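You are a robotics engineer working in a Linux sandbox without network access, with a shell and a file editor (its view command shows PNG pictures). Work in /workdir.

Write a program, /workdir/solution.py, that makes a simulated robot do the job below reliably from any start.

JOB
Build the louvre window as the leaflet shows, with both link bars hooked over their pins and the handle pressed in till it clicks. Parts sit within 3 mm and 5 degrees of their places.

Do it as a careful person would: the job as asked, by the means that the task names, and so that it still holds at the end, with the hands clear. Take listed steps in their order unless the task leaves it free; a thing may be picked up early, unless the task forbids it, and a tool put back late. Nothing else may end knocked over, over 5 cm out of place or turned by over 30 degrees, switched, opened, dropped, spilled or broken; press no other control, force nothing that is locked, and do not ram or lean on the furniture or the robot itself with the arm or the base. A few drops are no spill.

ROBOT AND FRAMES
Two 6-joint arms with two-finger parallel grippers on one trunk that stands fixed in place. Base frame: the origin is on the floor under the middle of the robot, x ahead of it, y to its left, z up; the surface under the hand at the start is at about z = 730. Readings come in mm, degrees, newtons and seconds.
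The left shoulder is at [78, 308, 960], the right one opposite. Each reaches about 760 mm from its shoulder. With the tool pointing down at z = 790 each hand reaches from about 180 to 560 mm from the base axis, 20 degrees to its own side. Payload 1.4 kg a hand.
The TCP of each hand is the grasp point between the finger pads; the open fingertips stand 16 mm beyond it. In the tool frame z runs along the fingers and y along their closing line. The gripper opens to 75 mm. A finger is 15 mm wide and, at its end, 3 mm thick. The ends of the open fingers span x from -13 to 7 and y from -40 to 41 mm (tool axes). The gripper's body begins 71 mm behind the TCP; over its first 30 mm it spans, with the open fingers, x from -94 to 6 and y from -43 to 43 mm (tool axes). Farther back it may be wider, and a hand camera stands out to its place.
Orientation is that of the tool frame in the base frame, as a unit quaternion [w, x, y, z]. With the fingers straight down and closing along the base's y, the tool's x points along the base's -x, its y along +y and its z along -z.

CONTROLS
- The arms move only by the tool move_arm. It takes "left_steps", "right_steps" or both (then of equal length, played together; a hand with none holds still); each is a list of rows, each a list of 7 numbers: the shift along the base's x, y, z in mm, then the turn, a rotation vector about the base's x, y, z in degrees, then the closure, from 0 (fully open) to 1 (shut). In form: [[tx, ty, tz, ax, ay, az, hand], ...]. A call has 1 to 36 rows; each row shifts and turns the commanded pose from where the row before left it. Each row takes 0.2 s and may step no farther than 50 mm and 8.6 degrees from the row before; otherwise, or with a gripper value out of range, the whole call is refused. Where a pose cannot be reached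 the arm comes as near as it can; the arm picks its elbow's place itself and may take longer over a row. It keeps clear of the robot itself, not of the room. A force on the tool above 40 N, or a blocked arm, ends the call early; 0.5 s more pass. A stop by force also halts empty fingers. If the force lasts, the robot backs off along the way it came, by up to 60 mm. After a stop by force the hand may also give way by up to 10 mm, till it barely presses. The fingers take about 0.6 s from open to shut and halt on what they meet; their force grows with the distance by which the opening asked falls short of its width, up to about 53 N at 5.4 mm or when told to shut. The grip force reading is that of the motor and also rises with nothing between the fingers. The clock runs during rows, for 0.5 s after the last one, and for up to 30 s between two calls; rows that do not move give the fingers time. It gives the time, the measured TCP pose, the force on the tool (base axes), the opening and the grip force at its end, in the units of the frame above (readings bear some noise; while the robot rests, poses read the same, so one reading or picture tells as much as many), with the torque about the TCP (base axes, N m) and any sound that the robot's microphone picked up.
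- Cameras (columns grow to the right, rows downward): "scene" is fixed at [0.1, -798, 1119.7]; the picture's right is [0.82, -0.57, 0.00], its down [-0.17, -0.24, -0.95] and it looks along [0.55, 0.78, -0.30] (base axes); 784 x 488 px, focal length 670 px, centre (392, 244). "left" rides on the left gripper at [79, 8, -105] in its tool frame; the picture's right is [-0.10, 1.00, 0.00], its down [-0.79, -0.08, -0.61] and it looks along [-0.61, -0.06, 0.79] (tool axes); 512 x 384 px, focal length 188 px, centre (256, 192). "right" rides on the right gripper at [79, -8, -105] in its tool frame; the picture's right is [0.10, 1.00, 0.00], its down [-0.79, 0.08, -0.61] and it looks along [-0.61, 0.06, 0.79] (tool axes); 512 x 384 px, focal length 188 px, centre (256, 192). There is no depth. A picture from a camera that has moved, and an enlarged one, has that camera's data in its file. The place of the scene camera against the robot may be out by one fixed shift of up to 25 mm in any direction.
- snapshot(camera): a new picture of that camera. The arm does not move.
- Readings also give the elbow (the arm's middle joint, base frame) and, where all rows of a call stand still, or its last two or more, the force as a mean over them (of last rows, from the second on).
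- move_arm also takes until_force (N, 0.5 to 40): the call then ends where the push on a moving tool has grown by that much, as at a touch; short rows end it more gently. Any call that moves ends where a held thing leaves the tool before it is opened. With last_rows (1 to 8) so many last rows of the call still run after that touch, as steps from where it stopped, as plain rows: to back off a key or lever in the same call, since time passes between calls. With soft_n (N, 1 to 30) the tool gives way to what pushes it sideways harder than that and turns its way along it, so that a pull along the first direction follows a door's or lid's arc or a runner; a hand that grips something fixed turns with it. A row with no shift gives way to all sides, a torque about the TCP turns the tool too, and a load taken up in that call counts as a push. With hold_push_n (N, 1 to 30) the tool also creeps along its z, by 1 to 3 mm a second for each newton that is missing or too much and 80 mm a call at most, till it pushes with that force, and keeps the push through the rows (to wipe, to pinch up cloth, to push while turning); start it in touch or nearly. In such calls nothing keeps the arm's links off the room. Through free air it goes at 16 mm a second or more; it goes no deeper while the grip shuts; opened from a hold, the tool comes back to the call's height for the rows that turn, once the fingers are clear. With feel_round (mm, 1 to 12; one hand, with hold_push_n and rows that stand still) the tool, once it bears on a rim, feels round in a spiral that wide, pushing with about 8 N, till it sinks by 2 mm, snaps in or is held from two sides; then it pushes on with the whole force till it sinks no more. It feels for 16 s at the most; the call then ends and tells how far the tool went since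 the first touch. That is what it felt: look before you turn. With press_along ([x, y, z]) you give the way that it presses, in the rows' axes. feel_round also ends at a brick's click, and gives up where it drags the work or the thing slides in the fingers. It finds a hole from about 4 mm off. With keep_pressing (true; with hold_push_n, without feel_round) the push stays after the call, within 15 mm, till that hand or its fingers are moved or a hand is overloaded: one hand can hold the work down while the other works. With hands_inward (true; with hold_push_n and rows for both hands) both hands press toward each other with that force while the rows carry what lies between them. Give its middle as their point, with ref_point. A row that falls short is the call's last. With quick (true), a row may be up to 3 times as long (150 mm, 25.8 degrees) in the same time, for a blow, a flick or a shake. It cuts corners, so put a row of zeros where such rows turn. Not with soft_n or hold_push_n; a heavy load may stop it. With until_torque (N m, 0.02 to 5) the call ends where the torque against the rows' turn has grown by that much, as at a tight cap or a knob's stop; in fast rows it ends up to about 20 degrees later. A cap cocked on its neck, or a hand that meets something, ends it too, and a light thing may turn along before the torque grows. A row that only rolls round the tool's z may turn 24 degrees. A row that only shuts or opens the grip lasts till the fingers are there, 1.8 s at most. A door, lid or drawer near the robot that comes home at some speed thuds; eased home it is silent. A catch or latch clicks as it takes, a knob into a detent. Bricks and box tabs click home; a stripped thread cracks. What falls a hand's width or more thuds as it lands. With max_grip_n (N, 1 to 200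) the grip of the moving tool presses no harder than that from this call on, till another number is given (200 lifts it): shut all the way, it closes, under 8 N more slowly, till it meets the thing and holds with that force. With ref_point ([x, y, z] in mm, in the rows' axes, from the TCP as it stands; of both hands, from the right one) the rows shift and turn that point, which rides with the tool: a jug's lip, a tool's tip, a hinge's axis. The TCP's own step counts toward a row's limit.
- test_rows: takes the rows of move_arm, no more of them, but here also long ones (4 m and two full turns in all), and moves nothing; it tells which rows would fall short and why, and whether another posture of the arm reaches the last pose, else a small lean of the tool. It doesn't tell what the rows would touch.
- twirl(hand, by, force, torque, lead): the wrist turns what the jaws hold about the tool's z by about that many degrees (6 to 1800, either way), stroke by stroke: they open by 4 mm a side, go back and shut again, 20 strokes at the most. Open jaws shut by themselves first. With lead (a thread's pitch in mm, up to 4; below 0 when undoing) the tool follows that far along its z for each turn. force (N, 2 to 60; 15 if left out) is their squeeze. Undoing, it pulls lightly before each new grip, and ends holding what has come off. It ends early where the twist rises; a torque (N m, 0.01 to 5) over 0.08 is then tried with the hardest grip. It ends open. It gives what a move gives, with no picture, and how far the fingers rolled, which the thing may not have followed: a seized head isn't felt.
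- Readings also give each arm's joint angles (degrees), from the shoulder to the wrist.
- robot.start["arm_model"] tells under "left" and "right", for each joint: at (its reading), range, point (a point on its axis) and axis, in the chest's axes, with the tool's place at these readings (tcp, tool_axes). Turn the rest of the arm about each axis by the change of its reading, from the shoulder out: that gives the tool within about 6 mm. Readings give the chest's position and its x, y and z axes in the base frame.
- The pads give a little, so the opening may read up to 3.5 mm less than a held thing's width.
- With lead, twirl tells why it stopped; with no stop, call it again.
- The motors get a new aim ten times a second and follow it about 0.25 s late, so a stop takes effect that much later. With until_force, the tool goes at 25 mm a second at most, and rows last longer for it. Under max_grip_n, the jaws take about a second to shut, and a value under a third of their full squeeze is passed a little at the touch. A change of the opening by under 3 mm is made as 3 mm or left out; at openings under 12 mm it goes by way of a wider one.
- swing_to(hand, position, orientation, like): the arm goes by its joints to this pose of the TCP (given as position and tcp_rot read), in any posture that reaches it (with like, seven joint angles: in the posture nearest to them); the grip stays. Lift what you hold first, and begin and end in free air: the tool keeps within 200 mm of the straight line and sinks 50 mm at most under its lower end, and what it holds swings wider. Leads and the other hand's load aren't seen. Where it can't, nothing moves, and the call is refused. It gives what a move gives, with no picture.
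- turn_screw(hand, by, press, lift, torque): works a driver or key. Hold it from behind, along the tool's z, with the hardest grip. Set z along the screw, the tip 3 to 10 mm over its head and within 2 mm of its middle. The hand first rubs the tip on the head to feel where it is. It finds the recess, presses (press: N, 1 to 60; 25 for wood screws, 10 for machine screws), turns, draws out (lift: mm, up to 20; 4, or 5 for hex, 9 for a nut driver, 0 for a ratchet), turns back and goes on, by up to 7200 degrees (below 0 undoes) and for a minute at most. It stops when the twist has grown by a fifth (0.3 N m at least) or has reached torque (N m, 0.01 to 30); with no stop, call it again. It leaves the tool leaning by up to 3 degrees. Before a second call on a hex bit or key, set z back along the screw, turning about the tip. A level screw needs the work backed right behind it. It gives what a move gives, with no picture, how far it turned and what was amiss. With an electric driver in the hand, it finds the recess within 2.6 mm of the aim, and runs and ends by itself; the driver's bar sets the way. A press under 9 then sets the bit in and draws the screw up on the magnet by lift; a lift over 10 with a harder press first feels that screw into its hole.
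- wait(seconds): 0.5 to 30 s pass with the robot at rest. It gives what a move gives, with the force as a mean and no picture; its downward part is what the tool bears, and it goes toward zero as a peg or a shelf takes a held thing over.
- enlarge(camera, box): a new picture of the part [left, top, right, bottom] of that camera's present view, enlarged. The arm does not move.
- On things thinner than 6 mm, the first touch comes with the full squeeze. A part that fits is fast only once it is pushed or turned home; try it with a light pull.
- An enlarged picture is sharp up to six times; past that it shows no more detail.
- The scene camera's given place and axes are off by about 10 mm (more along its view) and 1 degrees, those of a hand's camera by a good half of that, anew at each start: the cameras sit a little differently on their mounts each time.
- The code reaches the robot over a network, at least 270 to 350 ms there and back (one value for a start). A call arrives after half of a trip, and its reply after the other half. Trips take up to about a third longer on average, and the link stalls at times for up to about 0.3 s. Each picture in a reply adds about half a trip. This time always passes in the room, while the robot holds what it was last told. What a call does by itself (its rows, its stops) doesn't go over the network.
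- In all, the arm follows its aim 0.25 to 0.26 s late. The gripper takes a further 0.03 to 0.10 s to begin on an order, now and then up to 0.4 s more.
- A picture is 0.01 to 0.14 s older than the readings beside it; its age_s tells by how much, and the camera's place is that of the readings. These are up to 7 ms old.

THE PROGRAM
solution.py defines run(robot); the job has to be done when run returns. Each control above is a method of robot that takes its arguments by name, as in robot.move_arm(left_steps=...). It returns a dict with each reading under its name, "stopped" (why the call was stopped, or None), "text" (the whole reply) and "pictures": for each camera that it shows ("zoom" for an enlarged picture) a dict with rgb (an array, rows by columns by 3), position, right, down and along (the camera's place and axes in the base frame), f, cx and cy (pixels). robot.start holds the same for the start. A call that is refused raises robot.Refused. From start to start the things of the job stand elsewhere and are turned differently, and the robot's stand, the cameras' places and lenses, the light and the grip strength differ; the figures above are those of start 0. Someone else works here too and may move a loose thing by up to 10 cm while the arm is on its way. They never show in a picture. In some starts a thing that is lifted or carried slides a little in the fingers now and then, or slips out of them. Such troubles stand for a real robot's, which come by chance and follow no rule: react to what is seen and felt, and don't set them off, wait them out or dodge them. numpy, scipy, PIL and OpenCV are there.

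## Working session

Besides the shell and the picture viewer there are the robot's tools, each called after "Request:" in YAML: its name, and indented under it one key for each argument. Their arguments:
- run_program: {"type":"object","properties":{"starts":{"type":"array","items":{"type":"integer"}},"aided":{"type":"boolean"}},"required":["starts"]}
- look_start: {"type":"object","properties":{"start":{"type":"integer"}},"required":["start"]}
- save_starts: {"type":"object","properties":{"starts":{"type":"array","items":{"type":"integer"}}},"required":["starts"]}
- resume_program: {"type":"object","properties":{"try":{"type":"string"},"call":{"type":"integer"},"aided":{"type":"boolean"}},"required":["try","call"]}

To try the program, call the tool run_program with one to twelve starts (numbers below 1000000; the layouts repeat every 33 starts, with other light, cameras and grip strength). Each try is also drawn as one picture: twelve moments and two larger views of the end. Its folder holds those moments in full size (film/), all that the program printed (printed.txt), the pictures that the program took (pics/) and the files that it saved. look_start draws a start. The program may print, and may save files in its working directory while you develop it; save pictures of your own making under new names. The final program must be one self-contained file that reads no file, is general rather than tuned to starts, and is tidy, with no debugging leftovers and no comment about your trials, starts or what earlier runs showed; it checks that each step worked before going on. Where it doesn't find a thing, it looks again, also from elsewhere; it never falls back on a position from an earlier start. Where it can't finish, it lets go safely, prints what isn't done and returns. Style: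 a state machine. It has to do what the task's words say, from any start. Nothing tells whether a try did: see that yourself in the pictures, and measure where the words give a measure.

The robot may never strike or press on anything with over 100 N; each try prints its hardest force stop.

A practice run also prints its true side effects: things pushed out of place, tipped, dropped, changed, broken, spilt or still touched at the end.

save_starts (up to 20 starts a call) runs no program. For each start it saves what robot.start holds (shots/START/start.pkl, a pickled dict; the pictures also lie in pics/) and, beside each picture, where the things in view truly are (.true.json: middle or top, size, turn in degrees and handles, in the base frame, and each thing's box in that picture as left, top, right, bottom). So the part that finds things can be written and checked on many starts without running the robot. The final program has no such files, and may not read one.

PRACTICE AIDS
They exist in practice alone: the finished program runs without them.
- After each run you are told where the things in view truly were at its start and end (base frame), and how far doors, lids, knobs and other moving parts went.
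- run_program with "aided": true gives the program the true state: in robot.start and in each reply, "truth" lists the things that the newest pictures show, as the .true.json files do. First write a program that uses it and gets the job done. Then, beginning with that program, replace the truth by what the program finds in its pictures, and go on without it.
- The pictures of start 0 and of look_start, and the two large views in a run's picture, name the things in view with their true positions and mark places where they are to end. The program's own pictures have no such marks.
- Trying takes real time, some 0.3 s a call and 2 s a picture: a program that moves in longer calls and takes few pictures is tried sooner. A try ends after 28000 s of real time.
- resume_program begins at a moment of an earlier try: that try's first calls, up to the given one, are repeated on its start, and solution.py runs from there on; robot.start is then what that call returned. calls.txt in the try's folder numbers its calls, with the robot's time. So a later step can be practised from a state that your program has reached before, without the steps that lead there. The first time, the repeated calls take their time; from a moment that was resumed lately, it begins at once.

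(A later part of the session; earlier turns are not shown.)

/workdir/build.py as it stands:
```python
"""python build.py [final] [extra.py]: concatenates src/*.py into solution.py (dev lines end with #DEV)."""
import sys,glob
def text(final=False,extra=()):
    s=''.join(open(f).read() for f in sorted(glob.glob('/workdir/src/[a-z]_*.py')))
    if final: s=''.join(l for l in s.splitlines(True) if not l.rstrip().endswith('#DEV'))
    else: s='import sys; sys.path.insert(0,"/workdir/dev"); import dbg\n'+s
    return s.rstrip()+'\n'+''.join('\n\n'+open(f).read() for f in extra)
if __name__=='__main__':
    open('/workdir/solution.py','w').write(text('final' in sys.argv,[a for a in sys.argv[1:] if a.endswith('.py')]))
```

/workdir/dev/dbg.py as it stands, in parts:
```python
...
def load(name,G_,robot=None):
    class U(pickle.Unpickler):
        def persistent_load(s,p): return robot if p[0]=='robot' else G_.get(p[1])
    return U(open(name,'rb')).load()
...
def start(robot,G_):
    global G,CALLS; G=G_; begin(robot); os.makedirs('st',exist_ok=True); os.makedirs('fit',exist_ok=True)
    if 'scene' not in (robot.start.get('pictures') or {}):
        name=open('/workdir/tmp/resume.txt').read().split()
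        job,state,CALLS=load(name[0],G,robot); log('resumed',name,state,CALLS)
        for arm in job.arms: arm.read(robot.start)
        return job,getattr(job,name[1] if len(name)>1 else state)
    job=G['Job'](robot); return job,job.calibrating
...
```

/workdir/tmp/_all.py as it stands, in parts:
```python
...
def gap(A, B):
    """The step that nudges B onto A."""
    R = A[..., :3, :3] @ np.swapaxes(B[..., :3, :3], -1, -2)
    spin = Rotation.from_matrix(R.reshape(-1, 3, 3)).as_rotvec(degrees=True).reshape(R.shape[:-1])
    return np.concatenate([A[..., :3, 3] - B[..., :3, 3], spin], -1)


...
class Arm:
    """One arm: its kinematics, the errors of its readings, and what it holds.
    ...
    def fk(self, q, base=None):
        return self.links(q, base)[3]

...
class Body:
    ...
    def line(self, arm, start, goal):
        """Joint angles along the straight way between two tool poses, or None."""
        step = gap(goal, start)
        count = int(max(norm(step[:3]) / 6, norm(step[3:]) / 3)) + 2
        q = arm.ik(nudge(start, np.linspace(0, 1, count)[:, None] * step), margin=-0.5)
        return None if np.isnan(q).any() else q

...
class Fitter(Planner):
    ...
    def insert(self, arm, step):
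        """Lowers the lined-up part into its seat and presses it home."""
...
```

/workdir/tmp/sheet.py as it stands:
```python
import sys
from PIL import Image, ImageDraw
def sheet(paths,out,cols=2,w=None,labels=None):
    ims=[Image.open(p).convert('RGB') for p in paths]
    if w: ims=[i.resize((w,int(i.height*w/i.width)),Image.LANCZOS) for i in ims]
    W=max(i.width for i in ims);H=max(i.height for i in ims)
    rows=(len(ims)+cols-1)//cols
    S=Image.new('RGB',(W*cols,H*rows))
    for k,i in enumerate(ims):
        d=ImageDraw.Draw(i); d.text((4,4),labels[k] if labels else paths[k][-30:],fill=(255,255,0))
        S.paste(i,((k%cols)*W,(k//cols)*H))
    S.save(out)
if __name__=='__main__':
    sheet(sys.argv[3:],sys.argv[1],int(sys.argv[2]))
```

View /workdir/tmp/s1.png

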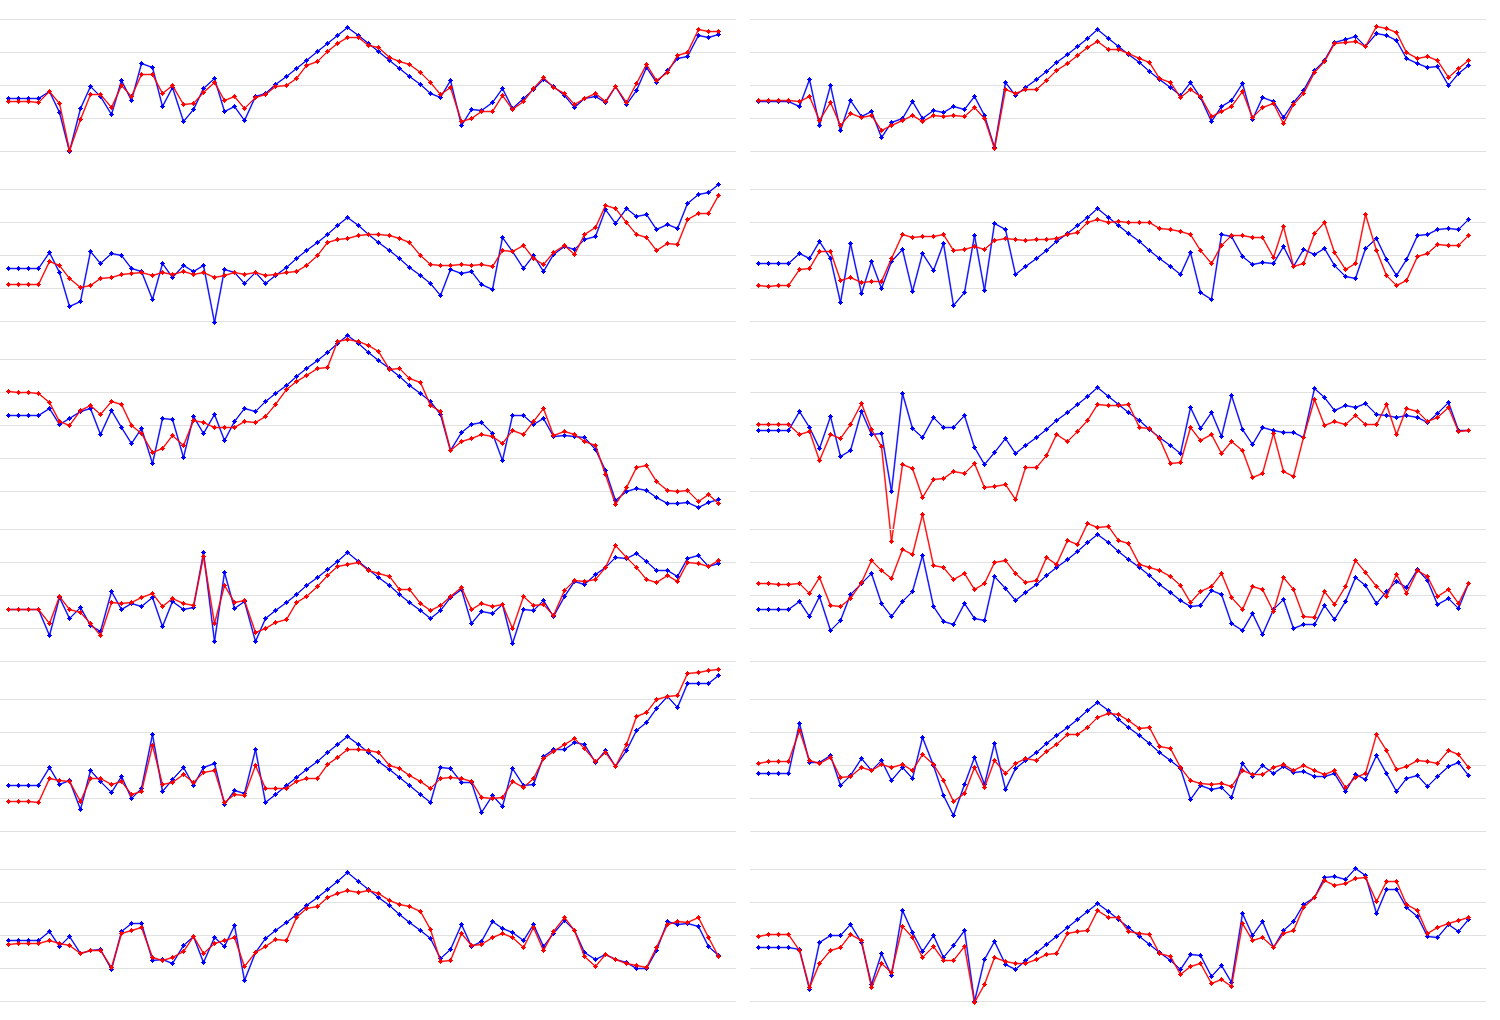

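```bash
cd /workdir && cat > tmp/dyn3.py <<'E'
import pickle,numpy as np,sys
sys.path.insert(0,'dev'); from S import *
np.set_printoptions(suppress=True,linewidth=220,precision=2)
st0=pickle.load(open('shots/0/start.pkl','rb'))
arms=[Arm(s,st0) for s in ('left','right')]
for tag in ('rand','ramp','slow','dither','oneway'):
  for p in (1,2):
    E=[];M=[]
    for st in (36,57):
        L=pickle.load(open(f'runs/020_start{st}/dyn.pkl','rb'))
        tags=np.array([t for t,_ in L]); post=np.cumsum(tags=='far')
        for a in (0,1):
            aim=np.array([x[a][0] for _,x in L]); mot=np.array([x[a][1] for _,x in L])
            m=(tags==tag)&(post==p)
            e=gap(arms[a].fk(mot[m]),arms[a].fk(aim[m])); M.append(e.mean(0)); E.append(e-e.mean(0))
    E=np.vstack(E); print(tag,p,'sd',E.std(0),'means',np.array(M)[:,:3].round(1).tolist())
# per-call change where the model says that a joint must have stuck
L=pickle.load(open(f'runs/020_start36/dyn.pkl','rb'))
for a in (0,):
    aim=np.array([x[a][0] for _,x in L]); mot=np.array([x[a][1] for _,x in L]); tags=[t for t,_ in L]
    for k in range(94,114): print(tags[k],aim[k]-aim[k-1],mot[k]-mot[k-1],mot[k]-aim[k],gap(arms[a].fk(mot[k]),arms[a].fk(aim[k])),L[k][1][a][2])
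E
python tmp/dyn3.py
```

```text
rand 1 sd [1.59 1.43 2.75 0.23 0.52 0.31] means [[-0.5, -0.4, -0.1], [-1.0, 0.0, -0.9], [-0.3, 0.3, 0.3], [-1.3, -0.5, -0.5]]
rand 2 sd [1.85 2.08 6.21 0.24 0.78 0.38] means [[-0.1, 1.4, 0.9], [-0.7, -1.3, -3.1], [-0.4, 1.4, -0.8], [-0.7, -0.9, -2.7]]
ramp 1 sd [2.26 0.69 3.95 0.33 0.87 0.16] means [[0.4, 0.1, -0.0], [0.8, -0.1, 0.6], [-0.2, 0.7, -0.4], [-0.3, -0.3, -0.0]]
ramp 2 sd [1.7  1.21 5.2  0.12 0.76 0.2 ] means [[0.2, 1.1, -1.5], [-0.2, -1.5, -1.1], [-0.6, 1.2, -2.6], [-1.0, -1.1, -2.7]]
slow 1 sd [1.   1.25 2.35 0.25 0.36 0.18] means [[-0.4, 0.8, -1.3], [-1.0, -0.2, -1.7], [-0.8, -0.1, -2.5], [-0.3, 0.1, -2.9]]
slow 2 sd [0.96 1.47 4.9  0.21 0.59 0.27] means [[0.6, 1.5, -1.5], [-0.5, -1.1, -2.6], [-0.0, 1.5, -1.7], [-0.4, -1.3, -1.2]]
dither 1 sd [0.95 0.7  1.11 0.11 0.19 0.12] means [[-0.4, -0.0, -1.0], [-0.4, -1.0, -2.0], [-0.8, 0.8, -1.6], [-1.1, -0.3, -2.4]]
dither 2 sd [0.76 0.65 2.63 0.07 0.26 0.11] means [[0.2, 1.1, -0.8], [-0.3, -1.2, -1.5], [-0.7, 0.9, 0.1], [-0.1, -0.8, -0.0]]
oneway 1 sd [0.49 0.46 0.67 0.1  0.16 0.11] means [[-0.4, 0.1, 1.9], [-0.7, -0.0, 1.5], [-0.7, 0.4, 2.4], [-1.1, -0.1, 1.7]]
oneway 2 sd [0.59 0.4  1.24 0.11 0.16 0.12] means [[-0.0, -0.6, 4.3], [-0.9, -0.1, 2.7], [-0.5, 0.4, 4.4], [-1.0, 0.3, 3.3]]
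rand [ 1.96 -0.17  0.43 -0.38 -1.41 -0.7 ] [ 1.79  0.08  0.05  0.05 -0.4  -0.1 ] [-0.22 -0.27 -1.4   0.85  0.48  0.12] [ 2.22  3.57  9.31  0.42 -0.76  0.56] [-1.7 -0.1  0. ]
rand [-0.41 -1.39 -0.46 -0.36  0.64 -0.13] [-0.12 -0.05 -0.45 -0.37  0.31 -0.07] [ 0.06  1.07 -1.4   0.83  0.15  0.17] [ 1.59 -0.14 -2.74 -0.01  0.55  0.16] [4.4 0.5 0.3]
ramp [0.25 0.25 0.25 0.25 0.25 0.25] [ 0.14 -0.02  0.99 -0.29  0.17 -0.02] [-0.04  0.8  -0.66  0.29  0.07 -0.09] [ 1.04  0.76 -3.79  0.07  0.41  0.  ] [-3.4 -0.2 -2.2]
ramp [0.25 0.25 0.25 0.25 0.25 0.25] [-0.01  0.02 -0.01  0.07 -0.09  0.14] [-0.3   0.57 -0.92  0.11 -0.27 -0.2 ] [ 2.82  2.44  0.17 -0.11 -0.29  0.  ] [0.9 0.8 0.8]
ramp [0.25 0.25 0.25 0.25 0.25 0.25] [0.28 0.   0.38 0.68 0.28 0.15] [-0.27  0.33 -0.79  0.55 -0.24 -0.3 ] [ 0.81  2.1   0.96 -0.07  0.01 -0.1 ] [-3.8  0.1 -1. ]
ramp [0.25 0.25 0.25 0.25 0.25 0.25] [ 0.3   0.01  0.63 -0.2   0.23  0.02] [-0.22  0.09 -0.41  0.09 -0.26 -0.53] [ 1.38  1.75  1.57  0.04 -0.35 -0.36] [5.7 1.  1.4]
ramp [0.25 0.25 0.25 0.25 0.25 0.25] [ 0.2   0.15 -0.21  0.74  0.28  0.6 ] [-0.27 -0.01 -0.87  0.58 -0.23 -0.18] [ 1.24  2.05  4.42 -0.1  -0.35  0.01] [-2.9  0.6 -0.7]
ramp [0.25 0.25 0.25 0.25 0.25 0.25] [ 0.24  0.05  0.29 -0.13  0.03  0.06] [-0.28 -0.22 -0.83  0.2  -0.45 -0.37] [ 2.87  1.68  6.54 -0.18 -0.94 -0.25] [0.6 1.2 1.1]
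ramp [0.25 0.25 0.25 0.25 0.25 0.25] [0.23 0.29 0.33 0.64 0.2  0.03] [-0.3  -0.17 -0.75  0.59 -0.5  -0.58] [ 1.05  1.7   5.16 -0.17 -0.47 -0.44] [-1.7 -0.6  0.4]
ramp [0.25 0.25 0.25 0.25 0.25 0.25] [ 0.19  0.11  0.48 -0.14  0.31  0.62] [-0.35 -0.31 -0.51  0.2  -0.44 -0.21] [ 1.7   2.17  5.49 -0.27 -0.69 -0.03] [-6.8 -1.2 -0.4]
ramp [-0.25 -0.25 -0.25 -0.25 -0.25 -0.25] [-0.24 -0.1  -0.02  0.04  0.11 -0.21] [-0.34 -0.15 -0.29  0.49 -0.08 -0.18] [-0.63  2.98  2.4   0.    0.01  0.15] [2.9 0.4 0.2]
ramp [-0.25 -0.25 -0.25 -0.25 -0.25 -0.25] [ 0.01  0.02  0.   -0.42 -0.04 -0.02] [-0.08  0.12 -0.04  0.32  0.13  0.06] [-1.27  1.   -1.3   0.07  0.42  0.19] [ 2.8 -0.3  1.3]
ramp [-0.25 -0.25 -0.25 -0.25 -0.25 -0.25] [-0.13 -0.04  0.02 -0.1  -0.18 -0.42] [ 0.04  0.33  0.23  0.47  0.2  -0.11] [-3.1   0.08 -4.95  0.16  1.02 -0.04] [ 0.5 -0.6 -0.4]
ramp [-0.25 -0.25 -0.25 -0.25 -0.25 -0.25] [-0.15  0.01 -0.7  -0.62 -0.23 -0.07] [ 0.14  0.59 -0.21  0.1   0.22  0.07] [ 0.07 -0.68 -4.24  0.13  0.5   0.02] [-0.8 -0.6 -0.7]
ramp [-0.25 -0.25 -0.25 -0.25 -0.25 -0.25] [-0.14 -0.01 -0.01 -0.1   0.02 -0.01] [0.25 0.83 0.03 0.24 0.49 0.31] [-1.73 -1.23 -8.11  0.2   1.19  0.25] [-4.4 -1.2 -1.7]
ramp [-0.25 -0.25 -0.25 -0.25 -0.25 -0.25] [-0.48 -0.17 -0.32 -0.09 -0.58 -0.6 ] [ 0.02  0.91 -0.04  0.41  0.16 -0.04] [-2.03  0.15 -8.65  0.06  1.28  0.03] [ 0.7 -0.5 -0.6]
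ramp [-0.25 -0.25 -0.25 -0.25 -0.25 -0.25] [-0.11 -0.04 -0.76 -0.18 -0.03 -0.07] [ 0.16  1.12 -0.55  0.48  0.37  0.14] [-0.34 -0.51 -7.76  0.17  1.1   0.15] [5.7 0.7 0.8]
ramp [-0.25 -0.25 -0.25 -0.25 -0.25 -0.25] [-0.45 -0.05  0.02 -0.26 -0.6  -0.54] [-0.04  1.33 -0.27  0.47  0.03 -0.15] [ -1.4    0.44 -11.16  -0.03   1.48  -0.07] [-1.6 -0.3 -1.2]
slow [ 0.41  0.69  1.4  -0.19 -0.94  0.44] [ 0.23 -0.09  1.06 -0.54 -0.39  0.23] [-0.22  0.55 -0.62  0.12  0.58 -0.36] [ 1.72  4.08 -1.66  0.67  0.    0.2 ] [1.58 0.31 0.29]
slow [-0.46 -1.22 -0.63  0.03  0.44 -0.03] [-0.22 -0.49 -0.36  0.33 -0.09  0.09] [ 0.02  1.28 -0.35  0.42  0.05 -0.23] [ -0.77  -0.01 -10.11   0.05   1.29  -0.19] [ 0.42  0.02 -1.13]
```

```bash
cd /workdir && cat > tmp/dyn4.py <<'E'
import pickle,numpy as np,sys,cv2
im=np.full((800,1200,3),255,'uint8')
for j in range(6):
    c=np.array([200+400*(j%3),200+400*(j//3)])
    for v in range(-2,3):
        cv2.line(im,tuple(map(int,c+[v*90,-190])),tuple(map(int,c+[v*90,190])),(220,220,220)); cv2.line(im,tuple(map(int,c+[-190,v*90])),tuple(map(int,c+[190,v*90])),(220,220,220))
    cv2.line(im,tuple(map(int,c+[-190,190])),tuple(map(int,c+[190,-190])),(200,200,200))
for st in (36,57):
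    L=pickle.load(open(f'runs/020_start{st}/dyn.pkl','rb'))
    tags=np.array([t for t,_ in L]); post=np.cumsum(tags=='far')
    for a in (0,1):
        aim=np.array([x[a][0] for _,x in L]); mot=np.array([x[a][1] for _,x in L])
        for k in range(1,len(L)):
            col={'rand':(255,0,0) if post[k]==1 else (0,0,255),'ramp':(0,160,0),'slow':(0,0,0)}.get(tags[k])
            if col:
                for j in range(6):
                    c=np.array([200+400*(j%3),200+400*(j//3)])
                    p=np.clip(np.array([aim[k,j]-mot[k-1,j],-(mot[k,j]-mot[k-1,j])])*90,-195,195)
                    cv2.circle(im,tuple(map(int,c+p)),2,col,-1)
cv2.imwrite('tmp/s1.png',im)
E
python tmp/dyn4.py
```

```text
(no output)
```

View /workdir/tmp/s1.png

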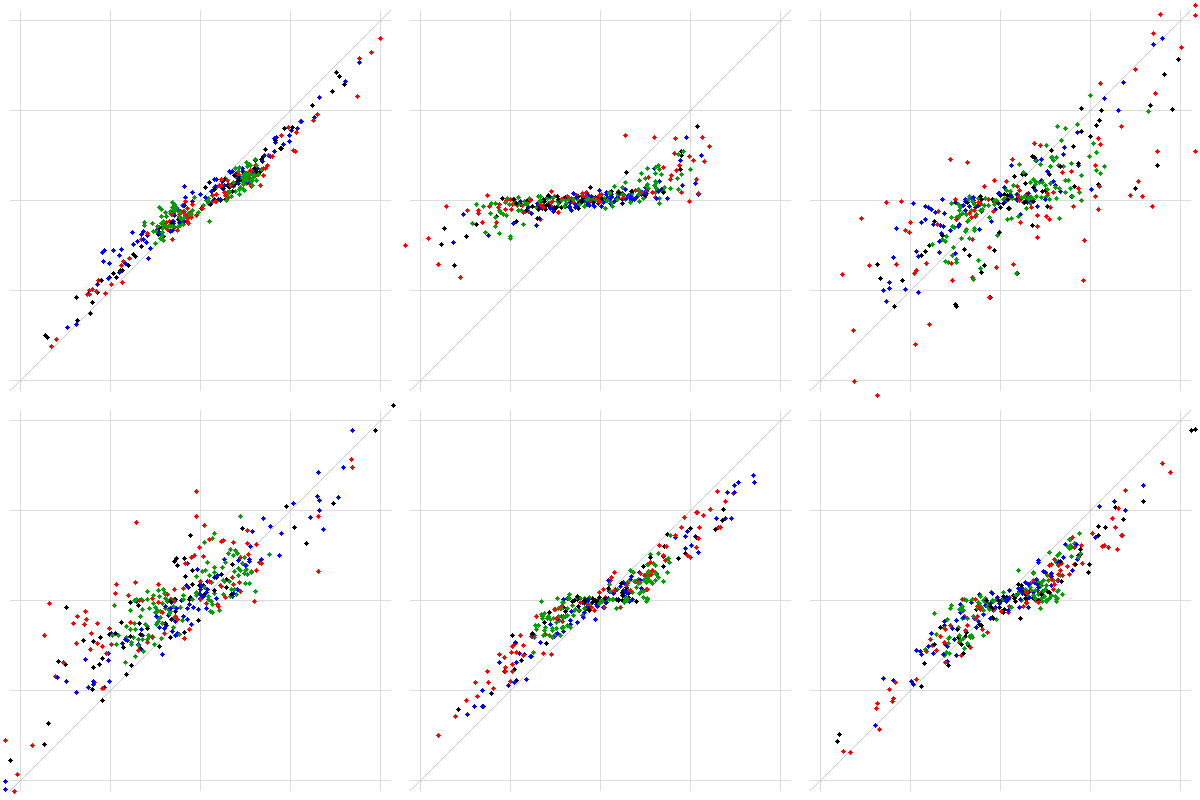

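```bash
cd /workdir
grep -E "FIT.*(seated|held)|pressed|lowered" runs/019_start36/out.txt | sed 's/\[ */[/g; s/  */ /g' | cut -c1-190 | tail -42; ls runs/019_start36/st | tail -8; python - <<'E'
import json,glob
for t in json.load(open(glob.glob('shots/0/pics/*scene.true.json')[0])): print(t) if isinstance(t,dict) and t['name'] in('louvre frame','link bar','louvre handle','glass slat') else 0
E
```

```text
[768] FIT 38 held 0.80 478 [0.8 -7.6 -2.1 -3.8 -0.4 0.5] | in frame [103.9 83.9 105.5] true [105.1 84.8 106. ] tilt 3 yaw 0.0
[782] FIT 41 held 0.75 562 [0.3 -1.9 -0.4 0.4 -0.1 0.1] | in frame [106. 87.5 80. ] true [107.6 88.5 80. ] tilt 0 yaw 0.0
[792] lowered [-0.5 -2.4 0.7] [0.8 0.2 0.7]
[812] FIT 44 held 0.70 450 [-0.1 1.5 -2.3 -1.2 -0.3 0.2] | in frame [99.4 91.1 94.3] true [101.5 93.5 96. ] tilt 2 yaw 1.0
[835] FIT 47 held 0.75 487 [0.2 -1.3 1.9 0.7 -0.1 0. ] | in frame [106.8 85.4 78.9] true [108.1 87.9 80. ] tilt 1 yaw -1.0
[851] FIT 50 held 0.75 495 [0. -0. -1.3 -0. 0. -0.1] | in frame [104.6 89.8 80.2] true [105.4 92.2 82. ] tilt 0 yaw -1.0
[861] lowered [-0.9 -1.7 -2.4] [1.1 0.5 0.8]
[881] FIT 53 held 0.75 497 [-0.1 0.4 0. 0.1 -0. -0.1] | in frame [97.1 91.6 95.4] true [98. 93. 97.] tilt 3 yaw 1.0
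[904] FIT 56 held 0.71 466 [0.1 -0.6 1. -0. -0.1 0.1] | in frame [107.2 87.1 81.2] true [107.8 89.5 82. ] tilt 0 yaw -1.0
[914] lowered [-1.3 -2. -1. ] [-4.5 2.3 1. ]
[926] pressed False [1.1 -3.9 -1.5] [-0.6 0.6 3.3]
[936] FIT 59 seated 0.73 436 [-2.7 0.2 -0. -0.9 -0.3 0.4] | in frame [106.4 85.3 49. ] true [106.7 87.5 50. ] tilt 1 yaw 0.0
[1046] FIT 64 held 0.77 436 [0.3 -5.3 -2.4 -1.7 -0.6 0. ] | in frame [111.1 -1.6 102.6] true [110.2 1.2 102. ] tilt 0 yaw 0.0
[1068] FIT 67 held 0.72 393 [0. -0.3 0.6 -0.3 -0. 0. ] | in frame [107.1 1.2 79.9] true [105.3 3.5 79. ] tilt 0 yaw 0.0
[1089] FIT 70 held 0.73 405 [0. 0. -1.5 0.5 0.1 0.2] | in frame [105. 1.6 110. ] true [103.4 4.6 110. ] tilt 0 yaw -1.0
[1114] FIT 73 held 0.75 394 [-0. 0.2 1.7 -0.6 -0. -0. ] | in frame [105.6 1.7 81.3] true [104.3 3.5 80. ] tilt 1 yaw -1.0
[1137] FIT 76 held 0.76 425 [-0. 1. -0.4 0.3 -0. 0. ] | in frame [106.3 1.2 108.5] true [105.3 2.5 108. ] tilt 0 yaw -1.0
[1163] FIT 79 held 0.72 393 [-0.1 1. 1.4 -0.5 0. -0. ] | in frame [102. -1.3 77. ] true [101.1 -1.3 77. ] tilt 1 yaw 0.0
[1184] FIT 82 held 0.72 387 [-0. 0.9 0.4 -0.2 0. 0. ] | in frame [104.8 -0.7 79.5] true [104.1 -1.4 80. ] tilt 0 yaw 0.0
[1195] lowered [0.5 -0.6 0.4] [-0.6 0.8 2.7]
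[1207] pressed False [0.5 -0.3 0.3] [1.3 -0.7 3.8]
[1217] FIT 85 seated 0.77 474 [-0.3 -0.8 0.2 -0.5 0.7 -0. ] | in frame [107.6 -0.3 49.2] true [107.1 -0.6 50. ] tilt 0 yaw 0.0
[1263] FIT 89 held 0.85 679 [-0.1 0.3 1.6 0.6 -0. -0.2] | in frame [1.8 87.4 162.4] true [2.6 87. 163. ] tilt 1 yaw 0.0
[1284] FIT 92 held 0.91 737 [0.1 0.6 0.7 -0.1 -0.1 -0.1] | in frame [-0.1 85.6 149.3] true [0.5 85.1 150. ] tilt 1 yaw -1.0
[1304] FIT 95 held 0.89 709 [0. -0.1 -0.1 0. 0. 0. ] | in frame [-0.7 88.3 151.3] true [-0.4 88.1 152. ] tilt 0 yaw 0.0
[1319] FIT 98 held 0.81 648 [-0.1 0.2 -0.5 0.3 0. -0.1] | in frame [-2.1 86.7 150.7] true [-1.5 86.2 152. ] tilt 1 yaw 0.0
[1331] lowered [0.4 -1.2 2.4] [0.5 0.6 -1.4]
[1340] pressed False [0. -1.6 0.5] [-2.4 1. -2.1]
[1349] FIT 101 seated 0.69 698 [0.1 0.4 -0.7 -1.1 -0.8 0. ] | in frame [-0.4 88.1 56.8] true [-0.4 87.1 59. ] tilt 0 yaw 0.0
[1389] FIT 105 held 0.87 831 [-0. 2.1 0.4 1.1 -0.2 -0.2] | in frame [-1.8 0.6 162.1] true [-0.9 1.1 163. ] tilt 1 yaw 0.0
[1410] FIT 108 held 0.81 683 [-0.1 -1.4 0. -0. 0.3 0. ] | in frame [4. 1.7 148.7] true [3.1 1.8 149. ] tilt 0 yaw 0.0
[1429] FIT 111 held 0.84 791 [0. 0.5 -0.3 0. -0.1 -0. ] | in frame [0.8 3.3 149.3] true [1.2 3.9 150. ] tilt 1 yaw 0.0
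[1451] FIT 114 held 0.85 722 [-0. 0.6 -0.1 -0. 0. -0. ] | in frame [-0.8 -0.5 147.5] true [-1. 0.1 148. ] tilt 0 yaw 0.0
[1465] lowered [0.8 -1.1 2.1] [2.1 -1.5 -2. ]
[1477] pressed False [-0.6 -1.4 1.1] [-0.5 2. -2.5]
[1489] FIT 117 seated 0.87 920 [-0.5 0.3 0.7 0. 0.3 0.1] | in frame [-0.3 -0.5 58.2] true [-1.1 -0.9 59. ] tilt 0 yaw 0.0
[1530] FIT 121 held 0.77 715 [0.1 -0.3 0.8 0.9 -0.1 -0.1] | in frame [-0.8 -85.9 167.5] true [-3.4 -84.9 167. ] tilt 1 yaw 0.0
[1552] FIT 124 held 0.80 663 [-0.1 -0.1 0. -0.1 0.1 0. ] | in frame [0.7 -88.8 150.5] true [-1.6 -88. 150. ] tilt 0 yaw -1.0
[1566] lowered [0.6 -0.3 2.2] [-0.8 0.8 -0.8]
[1574] pressed False [0.6 -0.1 1.2] [0.9 -1. -2.8]
[1584] FIT 127 seated 0.86 1066 [-1. -1.1 -3.4 2.5 -0.2 -0.4] | in frame [1. -89.1 54.1] true [0.3 -89.1 54. ] tilt 2 yaw -1.0
[1679] FIT 132 held 0.48 374 [2.8 0.1 -4.6 -0. 4.1 -0. ] | in frame [-114. 2.3 116.4] true [-114.3 -3. 118. ] tilt 3 yaw 179.0
401_seating.pkl
403_recovering.pkl
403_routing.pkl
403_seating.pkl
405_recovering.pkl
405_routing.pkl
405_seating.pkl
407_recovering.pkl
```

```bash
cd /workdir && python - <<'E'
import json,glob
d=json.load(open(glob.glob('shots/0/pics/*scene.true.json')[0]))
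for t in (d if isinstance(d,list) else d[list(d)[0]]): print(t)
E
grep -v "   move" runs/019_start36/out.txt | sed 's/\[ */[/g; s/  */ /g' | cut -c1-170 | sed -n '/FIT 127/,$p' | head -40
```

```text
[1584] FIT 127 seated 0.86 1066 [-1. -1.1 -3.4 2.5 -0.2 -0.4] | in frame [1. -89.1 54.1] true [0.3 -89.1 54. ] tilt 2 yaw -1.0
[1584] STATE picking call 375 step 9
[1585] picks [('right', array([459., -288., 749.]), 170), ('right', array([459., -249., 750.]), 170)]
[1593] FIT 128 pick 0.64 151 [0.6 -2.5 2.1 2.9 2.8 -0.1] | err [-2.2 -4.3 3.7]
[1601] closed right short -0.0 width 3.4 4 [-0. 1.5 -0.3 0.5 0.4 0.3]
[1604] STATE routing call 382 step 9
[1604] routing right inf
[1604] STATE passing call 382 step 9
[1627] FIT 129 handover 0.32 98 [3.7 -4.7 3.7 3.8 0.2 6.3] | err [1.7 -7.7 6. ]
[1639] closed left short 0.6 width 3.6 4 [-0.6 -0.2 -0.2 -0.2 0. 0.3]
[1644] STATE routing call 391 step 9
[1644] routing left 34.170300166526985
[1644] STATE seating call 391 step 9
[1644] goal blocked right [10.1 -0. ] 30.0
[1673] FIT 130 frame left 0.54 1009 [1. 1.2 -1.3 0. -0.5 -0.6] 
[1678] FIT 131 frame right 0.70 1236 [1.8 -1.6 -4.3 1.1 0.1 -0.1] 
[1679] FIT 132 held 0.48 374 [2.8 0.1 -4.6 -0. 4.1 -0. ] | in frame [-114. 2.3 116.4] true [-114.3 -3. 118. ] tilt 3 yaw 179.0
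[1697] FIT 133 frame left 0.45 723 [0.3 1.3 0.8 -0.2 0.2 0.4] 
setback: the frame is not where it was
[1697] STATE recovering call 401 step 9
[1697] STATE routing call 401 step 9
[1697] routing left 44.39186538323537
[1697] STATE seating call 401 step 9
[1706] FIT 134 frame left 0.45 823 [0.6 0.9 0. -0.1 0.1 0.2] 
setback: the frame is not where it was
[1706] STATE recovering call 403 step 9
[1706] STATE routing call 403 step 9
[1706] routing left 44.39186538323537
[1706] STATE seating call 403 step 9
[1714] FIT 135 frame left 0.48 856 [0.5 0.9 0.2 -0. 0.1 0.2] 
setback: the frame is not where it was
[1714] STATE recovering call 405 step 9
[1714] STATE routing call 405 step 9
[1714] routing left 44.39186538323537
[1714] STATE seating call 405 step 9
[1722] FIT 136 frame left 0.47 850 [0.7 0.5 -0. -0. 0.1 0.1] 
setback: the frame is not where it was
[1722] STATE recovering call 407 step 9Traceback (most recent call last):
  File "<stdin>", line 3, in <module>
TypeError: 'float' object is not iterable
```

```bash
cd /workdir && python tmp/sheet.py tmp/s1.png 2 runs/019_start36/fit/{128_0,129_0,132_0,132_1}.jpg; ls runs/019_start36/st | sed -n '40,60p'
```

```text
274_picking.pkl
280_routing.pkl
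280_seating.pkl
311_picking.pkl
320_routing.pkl
320_seating.pkl
350_picking.pkl
356_routing.pkl
356_seating.pkl
375_picking.pkl
382_passing.pkl
382_routing.pkl
391_routing.pkl
391_seating.pkl
401_recovering.pkl
401_routing.pkl
401_seating.pkl
403_recovering.pkl
403_routing.pkl
403_seating.pkl
405_recovering.pkl
```

View /workdir/tmp/s1.png

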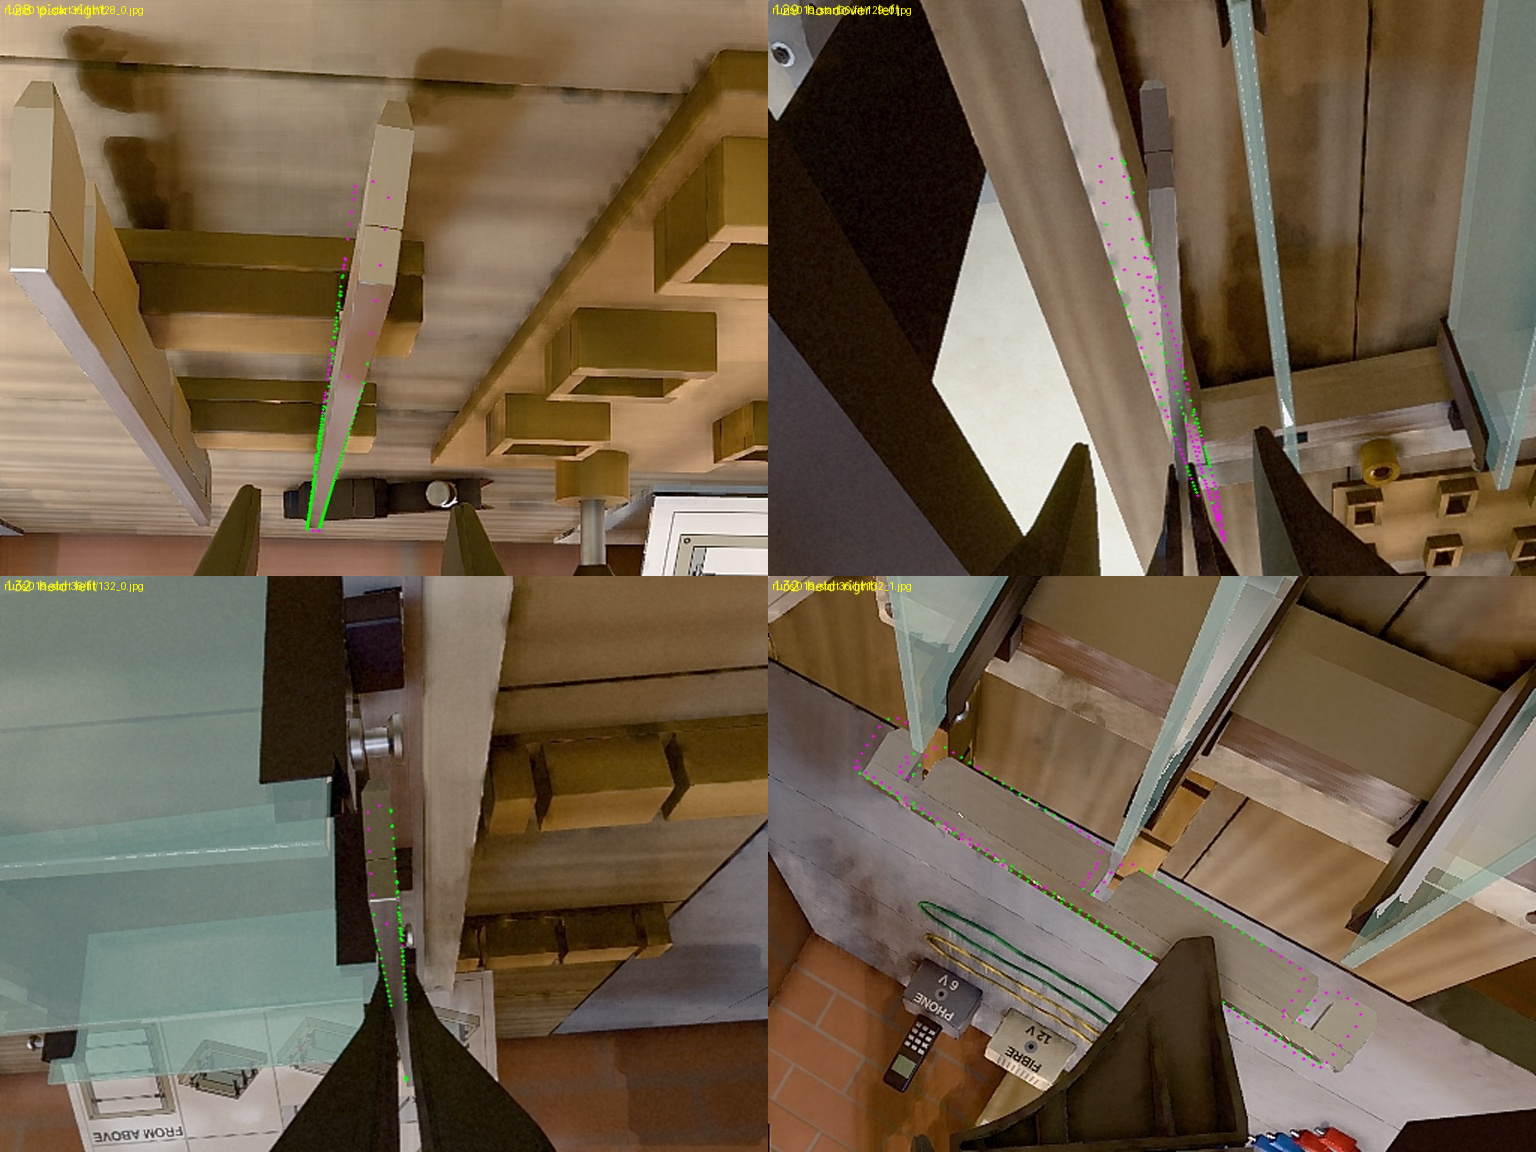

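```bash
cd /workdir && python - <<'E'
import json,glob
d=json.load(open(glob.glob('shots/0/pics/*scene.true.json')[0]))
for k,v in d.items():
    if isinstance(v,list):
        for t in v[:30]:
            if t['name'] in('louvre frame','link bar','louvre handle','glass slat','slat clip') or 'rack' in t['name'] or 'tray' in t['name']: print(t)
    else: print(k,v)
E
cat dev/S.py tmp/mockrun.py; sed -n 1,60p dev/mock.py; cat dev/world.py
```

```text
time_s 0.0
{'name': 'louvre frame', 'centre': [416.0, 44.0, 761.0], 'size': [300.0, 306.0, 62.0], 'yaw': -86.0, 'tilt': 0, 'foot_top_z': [730.0, 792.0], 'box': [148, 246, 436, 386]}
{'name': 'glass slat', 'centre': [462.0, 350.0, 786.0], 'size': [211.0, 5.0, 100.0], 'yaw': 0.0, 'tilt': 0, 'foot_top_z': [736.0, 836.0], 'box': [176, 196, 289, 266]}
{'name': 'glass slat', 'centre': [462.0, 295.0, 786.0], 'size': [211.0, 5.0, 100.0], 'yaw': 0.0, 'tilt': 0, 'foot_top_z': [736.0, 836.0], 'box': [187, 202, 302, 273]}
{'name': 'glass slat', 'centre': [462.0, 240.0, 786.0], 'size': [211.0, 5.0, 100.0], 'yaw': 0.0, 'tilt': 0, 'foot_top_z': [736.0, 836.0], 'box': [198, 207, 316, 271]}
{'name': 'slat clip', 'centre': [600.0, -246.0, 740.0], 'size': [33.0, 16.0, 90.0], 'yaw': -78.0, 'tilt': 85, 'foot_top_z': [729.0, 752.0], 'box': [492, 333, 546, 363]}
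{'name': 'slat clip', 'centre': [252.0, -75.0, 746.0], 'size': [33.0, 16.0, 90.0], 'yaw': -98.0, 'tilt': 90, 'foot_top_z': [730.0, 763.0], 'box': [195, 339, 226, 390]}
{'name': 'slat clip', 'centre': [300.0, -193.0, 751.0], 'size': [33.0, 16.0, 90.0], 'yaw': -62.0, 'tilt': 76, 'foot_top_z': [728.0, 774.0], 'box': [253, 379, 321, 407]}
{'name': 'slat clip', 'centre': [350.0, -271.0, 740.0], 'size': [33.0, 16.0, 90.0], 'yaw': -101.0, 'tilt': 90, 'foot_top_z': [730.0, 751.0], 'box': [324, 396, 408, 437]}
{'name': 'slat clip', 'centre': [275.0, -228.0, 738.0], 'size': [33.0, 16.0, 90.0], 'yaw': -48.0, 'tilt': 89, 'foot_top_z': [728.0, 748.0], 'box': [254, 398, 312, 453]}
{'name': 'slat clip', 'centre': [483.0, -402.0, 738.0], 'size': [33.0, 16.0, 90.0], 'yaw': 110.0, 'tilt': 90, 'foot_top_z': [728.0, 748.0], 'box': [527, 411, 586, 471]}
{'name': 'link bar', 'centre': [462.0, -297.0, 748.0], 'size': [4.0, 216.0, 24.0], 'yaw': -90.0, 'tilt': 0, 'foot_top_z': [736.0, 760.0], 'box': [387, 355, 538, 431]}
{'name': 'link bar', 'centre': [462.0, -337.0, 748.0], 'size': [4.0, 216.0, 24.0], 'yaw': -90.0, 'tilt': 0, 'foot_top_z': [736.0, 760.0], 'box': [410, 368, 565, 450]}
{'name': 'louvre handle', 'centre': [554.0, -207.0, 776.0], 'size': [18.0, 18.0, 79.0], 'yaw': 90.0, 'tilt': 0, 'foot_top_z': [736.0, 815.0], 'box': [470, 291, 485, 341]}
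import sys; sys.path.insert(0,'/workdir')
import build as _b
exec(compile(_b.text(),'/workdir/tmp/_all.py','exec'),globals()); open('/workdir/tmp/_all.py','w').write(_b.text())
np.set_printoptions(suppress=True,linewidth=200,precision=2)
import sys,time,os; sys.path.insert(0,'dev')
from S import *; import S as SS, world
dbg.G=vars(SS)
k=int(sys.argv[1]); S=world.build(vars(SS),k,'Job')
class V:
    def __init__(s,arm): s.arm=arm; s.T=arm.camera(arm.motors); s.T_read=s.T
SS.refit=lambda *a,**k:[]; SS.register=SS.refit; SS.support=lambda *a:(1,1000); S.look=lambda arm,*a,**k:V(arm)
ci=S.close_in
def close_in(arm,part,grasp,width):
    sf=S.set_fingers
    def f(a,o): sf(a,o); a.opening=max(a.opening,width)
    S.set_fingers=f; ci(arm,part,grasp,width); S.set_fingers=sf
S.close_in=close_in; S.friction=0
for a in S.arms: a.friction=lambda q:np.zeros(6)
q=dbg.log; dbg.log=lambda *a:q(*a) if a[0] in('SKIP','goal blocked','no route') or len(sys.argv)>2 and a[0]=='routing' else None
state=S.picking; t0=time.time(); seq=''
while state and S.setbacks<3:
    seq+=state.__name__[:2]+' '
    try: state=state()
    except Setback as e: print('setback',12-len(S.steps),state.__name__,e); S.setbacks+=1; state=S.recovering
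print(k,seq.replace('ro ',''),'calls',S.robot.n,'sim %d'%S.robot.t,'cpu %d'%(time.time()-t0))
"""Kinematic stand-in for the robot: checks calls, returns the start's pictures."""
import pickle,numpy as np,copy
from scipy.spatial.transform import Rotation
class Mock:
    class Refused(Exception): pass
    def __init__(s,G,k):
        s.G=G; s.start=pickle.load(open(f'/workdir/shots/{k}/start.pkl','rb')); s.A={d:G['Arm'](d,s.start) for d in('left','right')}
        s.T={d:s.A[d].tool for d in s.A}; s.w={d:75. for d in s.A}; s.t=0; s.n=0
    def reply(s,**k):
        r=dict(stopped=None,text='',time=s.t,**k); s.n+=1
        for d,a in s.A.items():
            T=s.T[d]; q=a.ik(T,-99); r[d+'_position']=T[:3,3].round(1); r[d+'_tcp_rot']=np.roll(Rotation.from_matrix(T[:3,:3]).as_quat(),1).round(3)
            r[d+'_joint angles']=np.insert(q,2,0).round(1); r[d+'_width']=s.w[d]; r[d+'_contact_force']=[0,0,0]
        return r
    def move_arm(s,**k):
        for d in s.A:
            rows=k.get(d+'_steps')
            if rows:
                assert len(rows)<=36; n=len(rows)
                for r in rows:
                    assert np.linalg.norm(r[:3])<=50 and np.linalg.norm(r[3:6])<=8.6 and 0<=r[6]<=1,r
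                    s.T[d]=s.G['nudge'](s.T[d],r[:6]); s.w[d]=75*(1-r[6])
        s.t+=n*.2+.9; return s.reply()
    def snapshot(s,camera): s.t+=.6; return s.reply(pictures={camera:s.start['pictures'][camera]})
    def enlarge(s,camera,box): s.t+=.6; return dict(text='',stopped=None,pictures={'zoom':s.start['pictures'][camera]})
"""Builds a Planner with true things for a layout (offline)."""
import json,glob,numpy as np
from mock import Mock
def truth(k):
    out={}
    for kk in (k,k+33,k+66):
        for f in glob.glob(f'/workdir/shots/{kk}/pics/*.true.json'):
            for t in json.load(open(f))['things']: out[t['name'],tuple(t['centre'])]=t
    return list(out.values())
def build(G,k,cls='Planner'):
    globals().update({n:v for n,v in G.items() if n not in('truth','build')})
    S=G[cls](Mock(G,k)); T=truth(k); S.things.remove(S.unknown)
    get=lambda n:[t for t in T if t['name']==n]
    f=get('louvre frame')[0]; S.frame=Thing(FRAME,shift(*f['centre'][:2],TABLE)@turn('z',f['yaw'])); S.things.append(S.frame)
    if get('louvre handle'): X,Y=np.array(get('louvre handle')[0]['centre'][:2])+[-92,557]
    else: X,Y=max(get('glass slat'),key=lambda t:t['centre'][1])['centre'][:2]
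    def add(sh,P): t=Thing(sh,P); t.merit=1; S.things.append(t); return t
    for y in (0,55,110): add(SLAT,shift(X,Y-y,736)); add(RACKS[SLAT],shift(X,Y-y,730))
    for y in (647,687): add(BAR,shift(X,Y-y,736)); add(RACKS[BAR],shift(X,Y-y,730))
    S.tray=add(TRAY,shift(X,Y-557,730)); add(HANDLE,shift(X+92,Y-557,736))
    for t in T:
        if 'leaflet' in t['name'] and t['centre'][1]<400: add(LEAFLET,shift(*t['centre'][:2],TABLE)@turn('z',t['yaw']+90)@shift(-88,0,0))
    for c in get('slat clip'):
        lying=c['tilt']>45
        P=shift(*c['centre'])@turn('z',c['yaw'])@(turn('y',-6.5)@turn('x',90) if lying else np.eye(4))@shift(*-CLIP.centre)
        t=add(CLIP,P); t.tilt=c['tilt']
    return S
```

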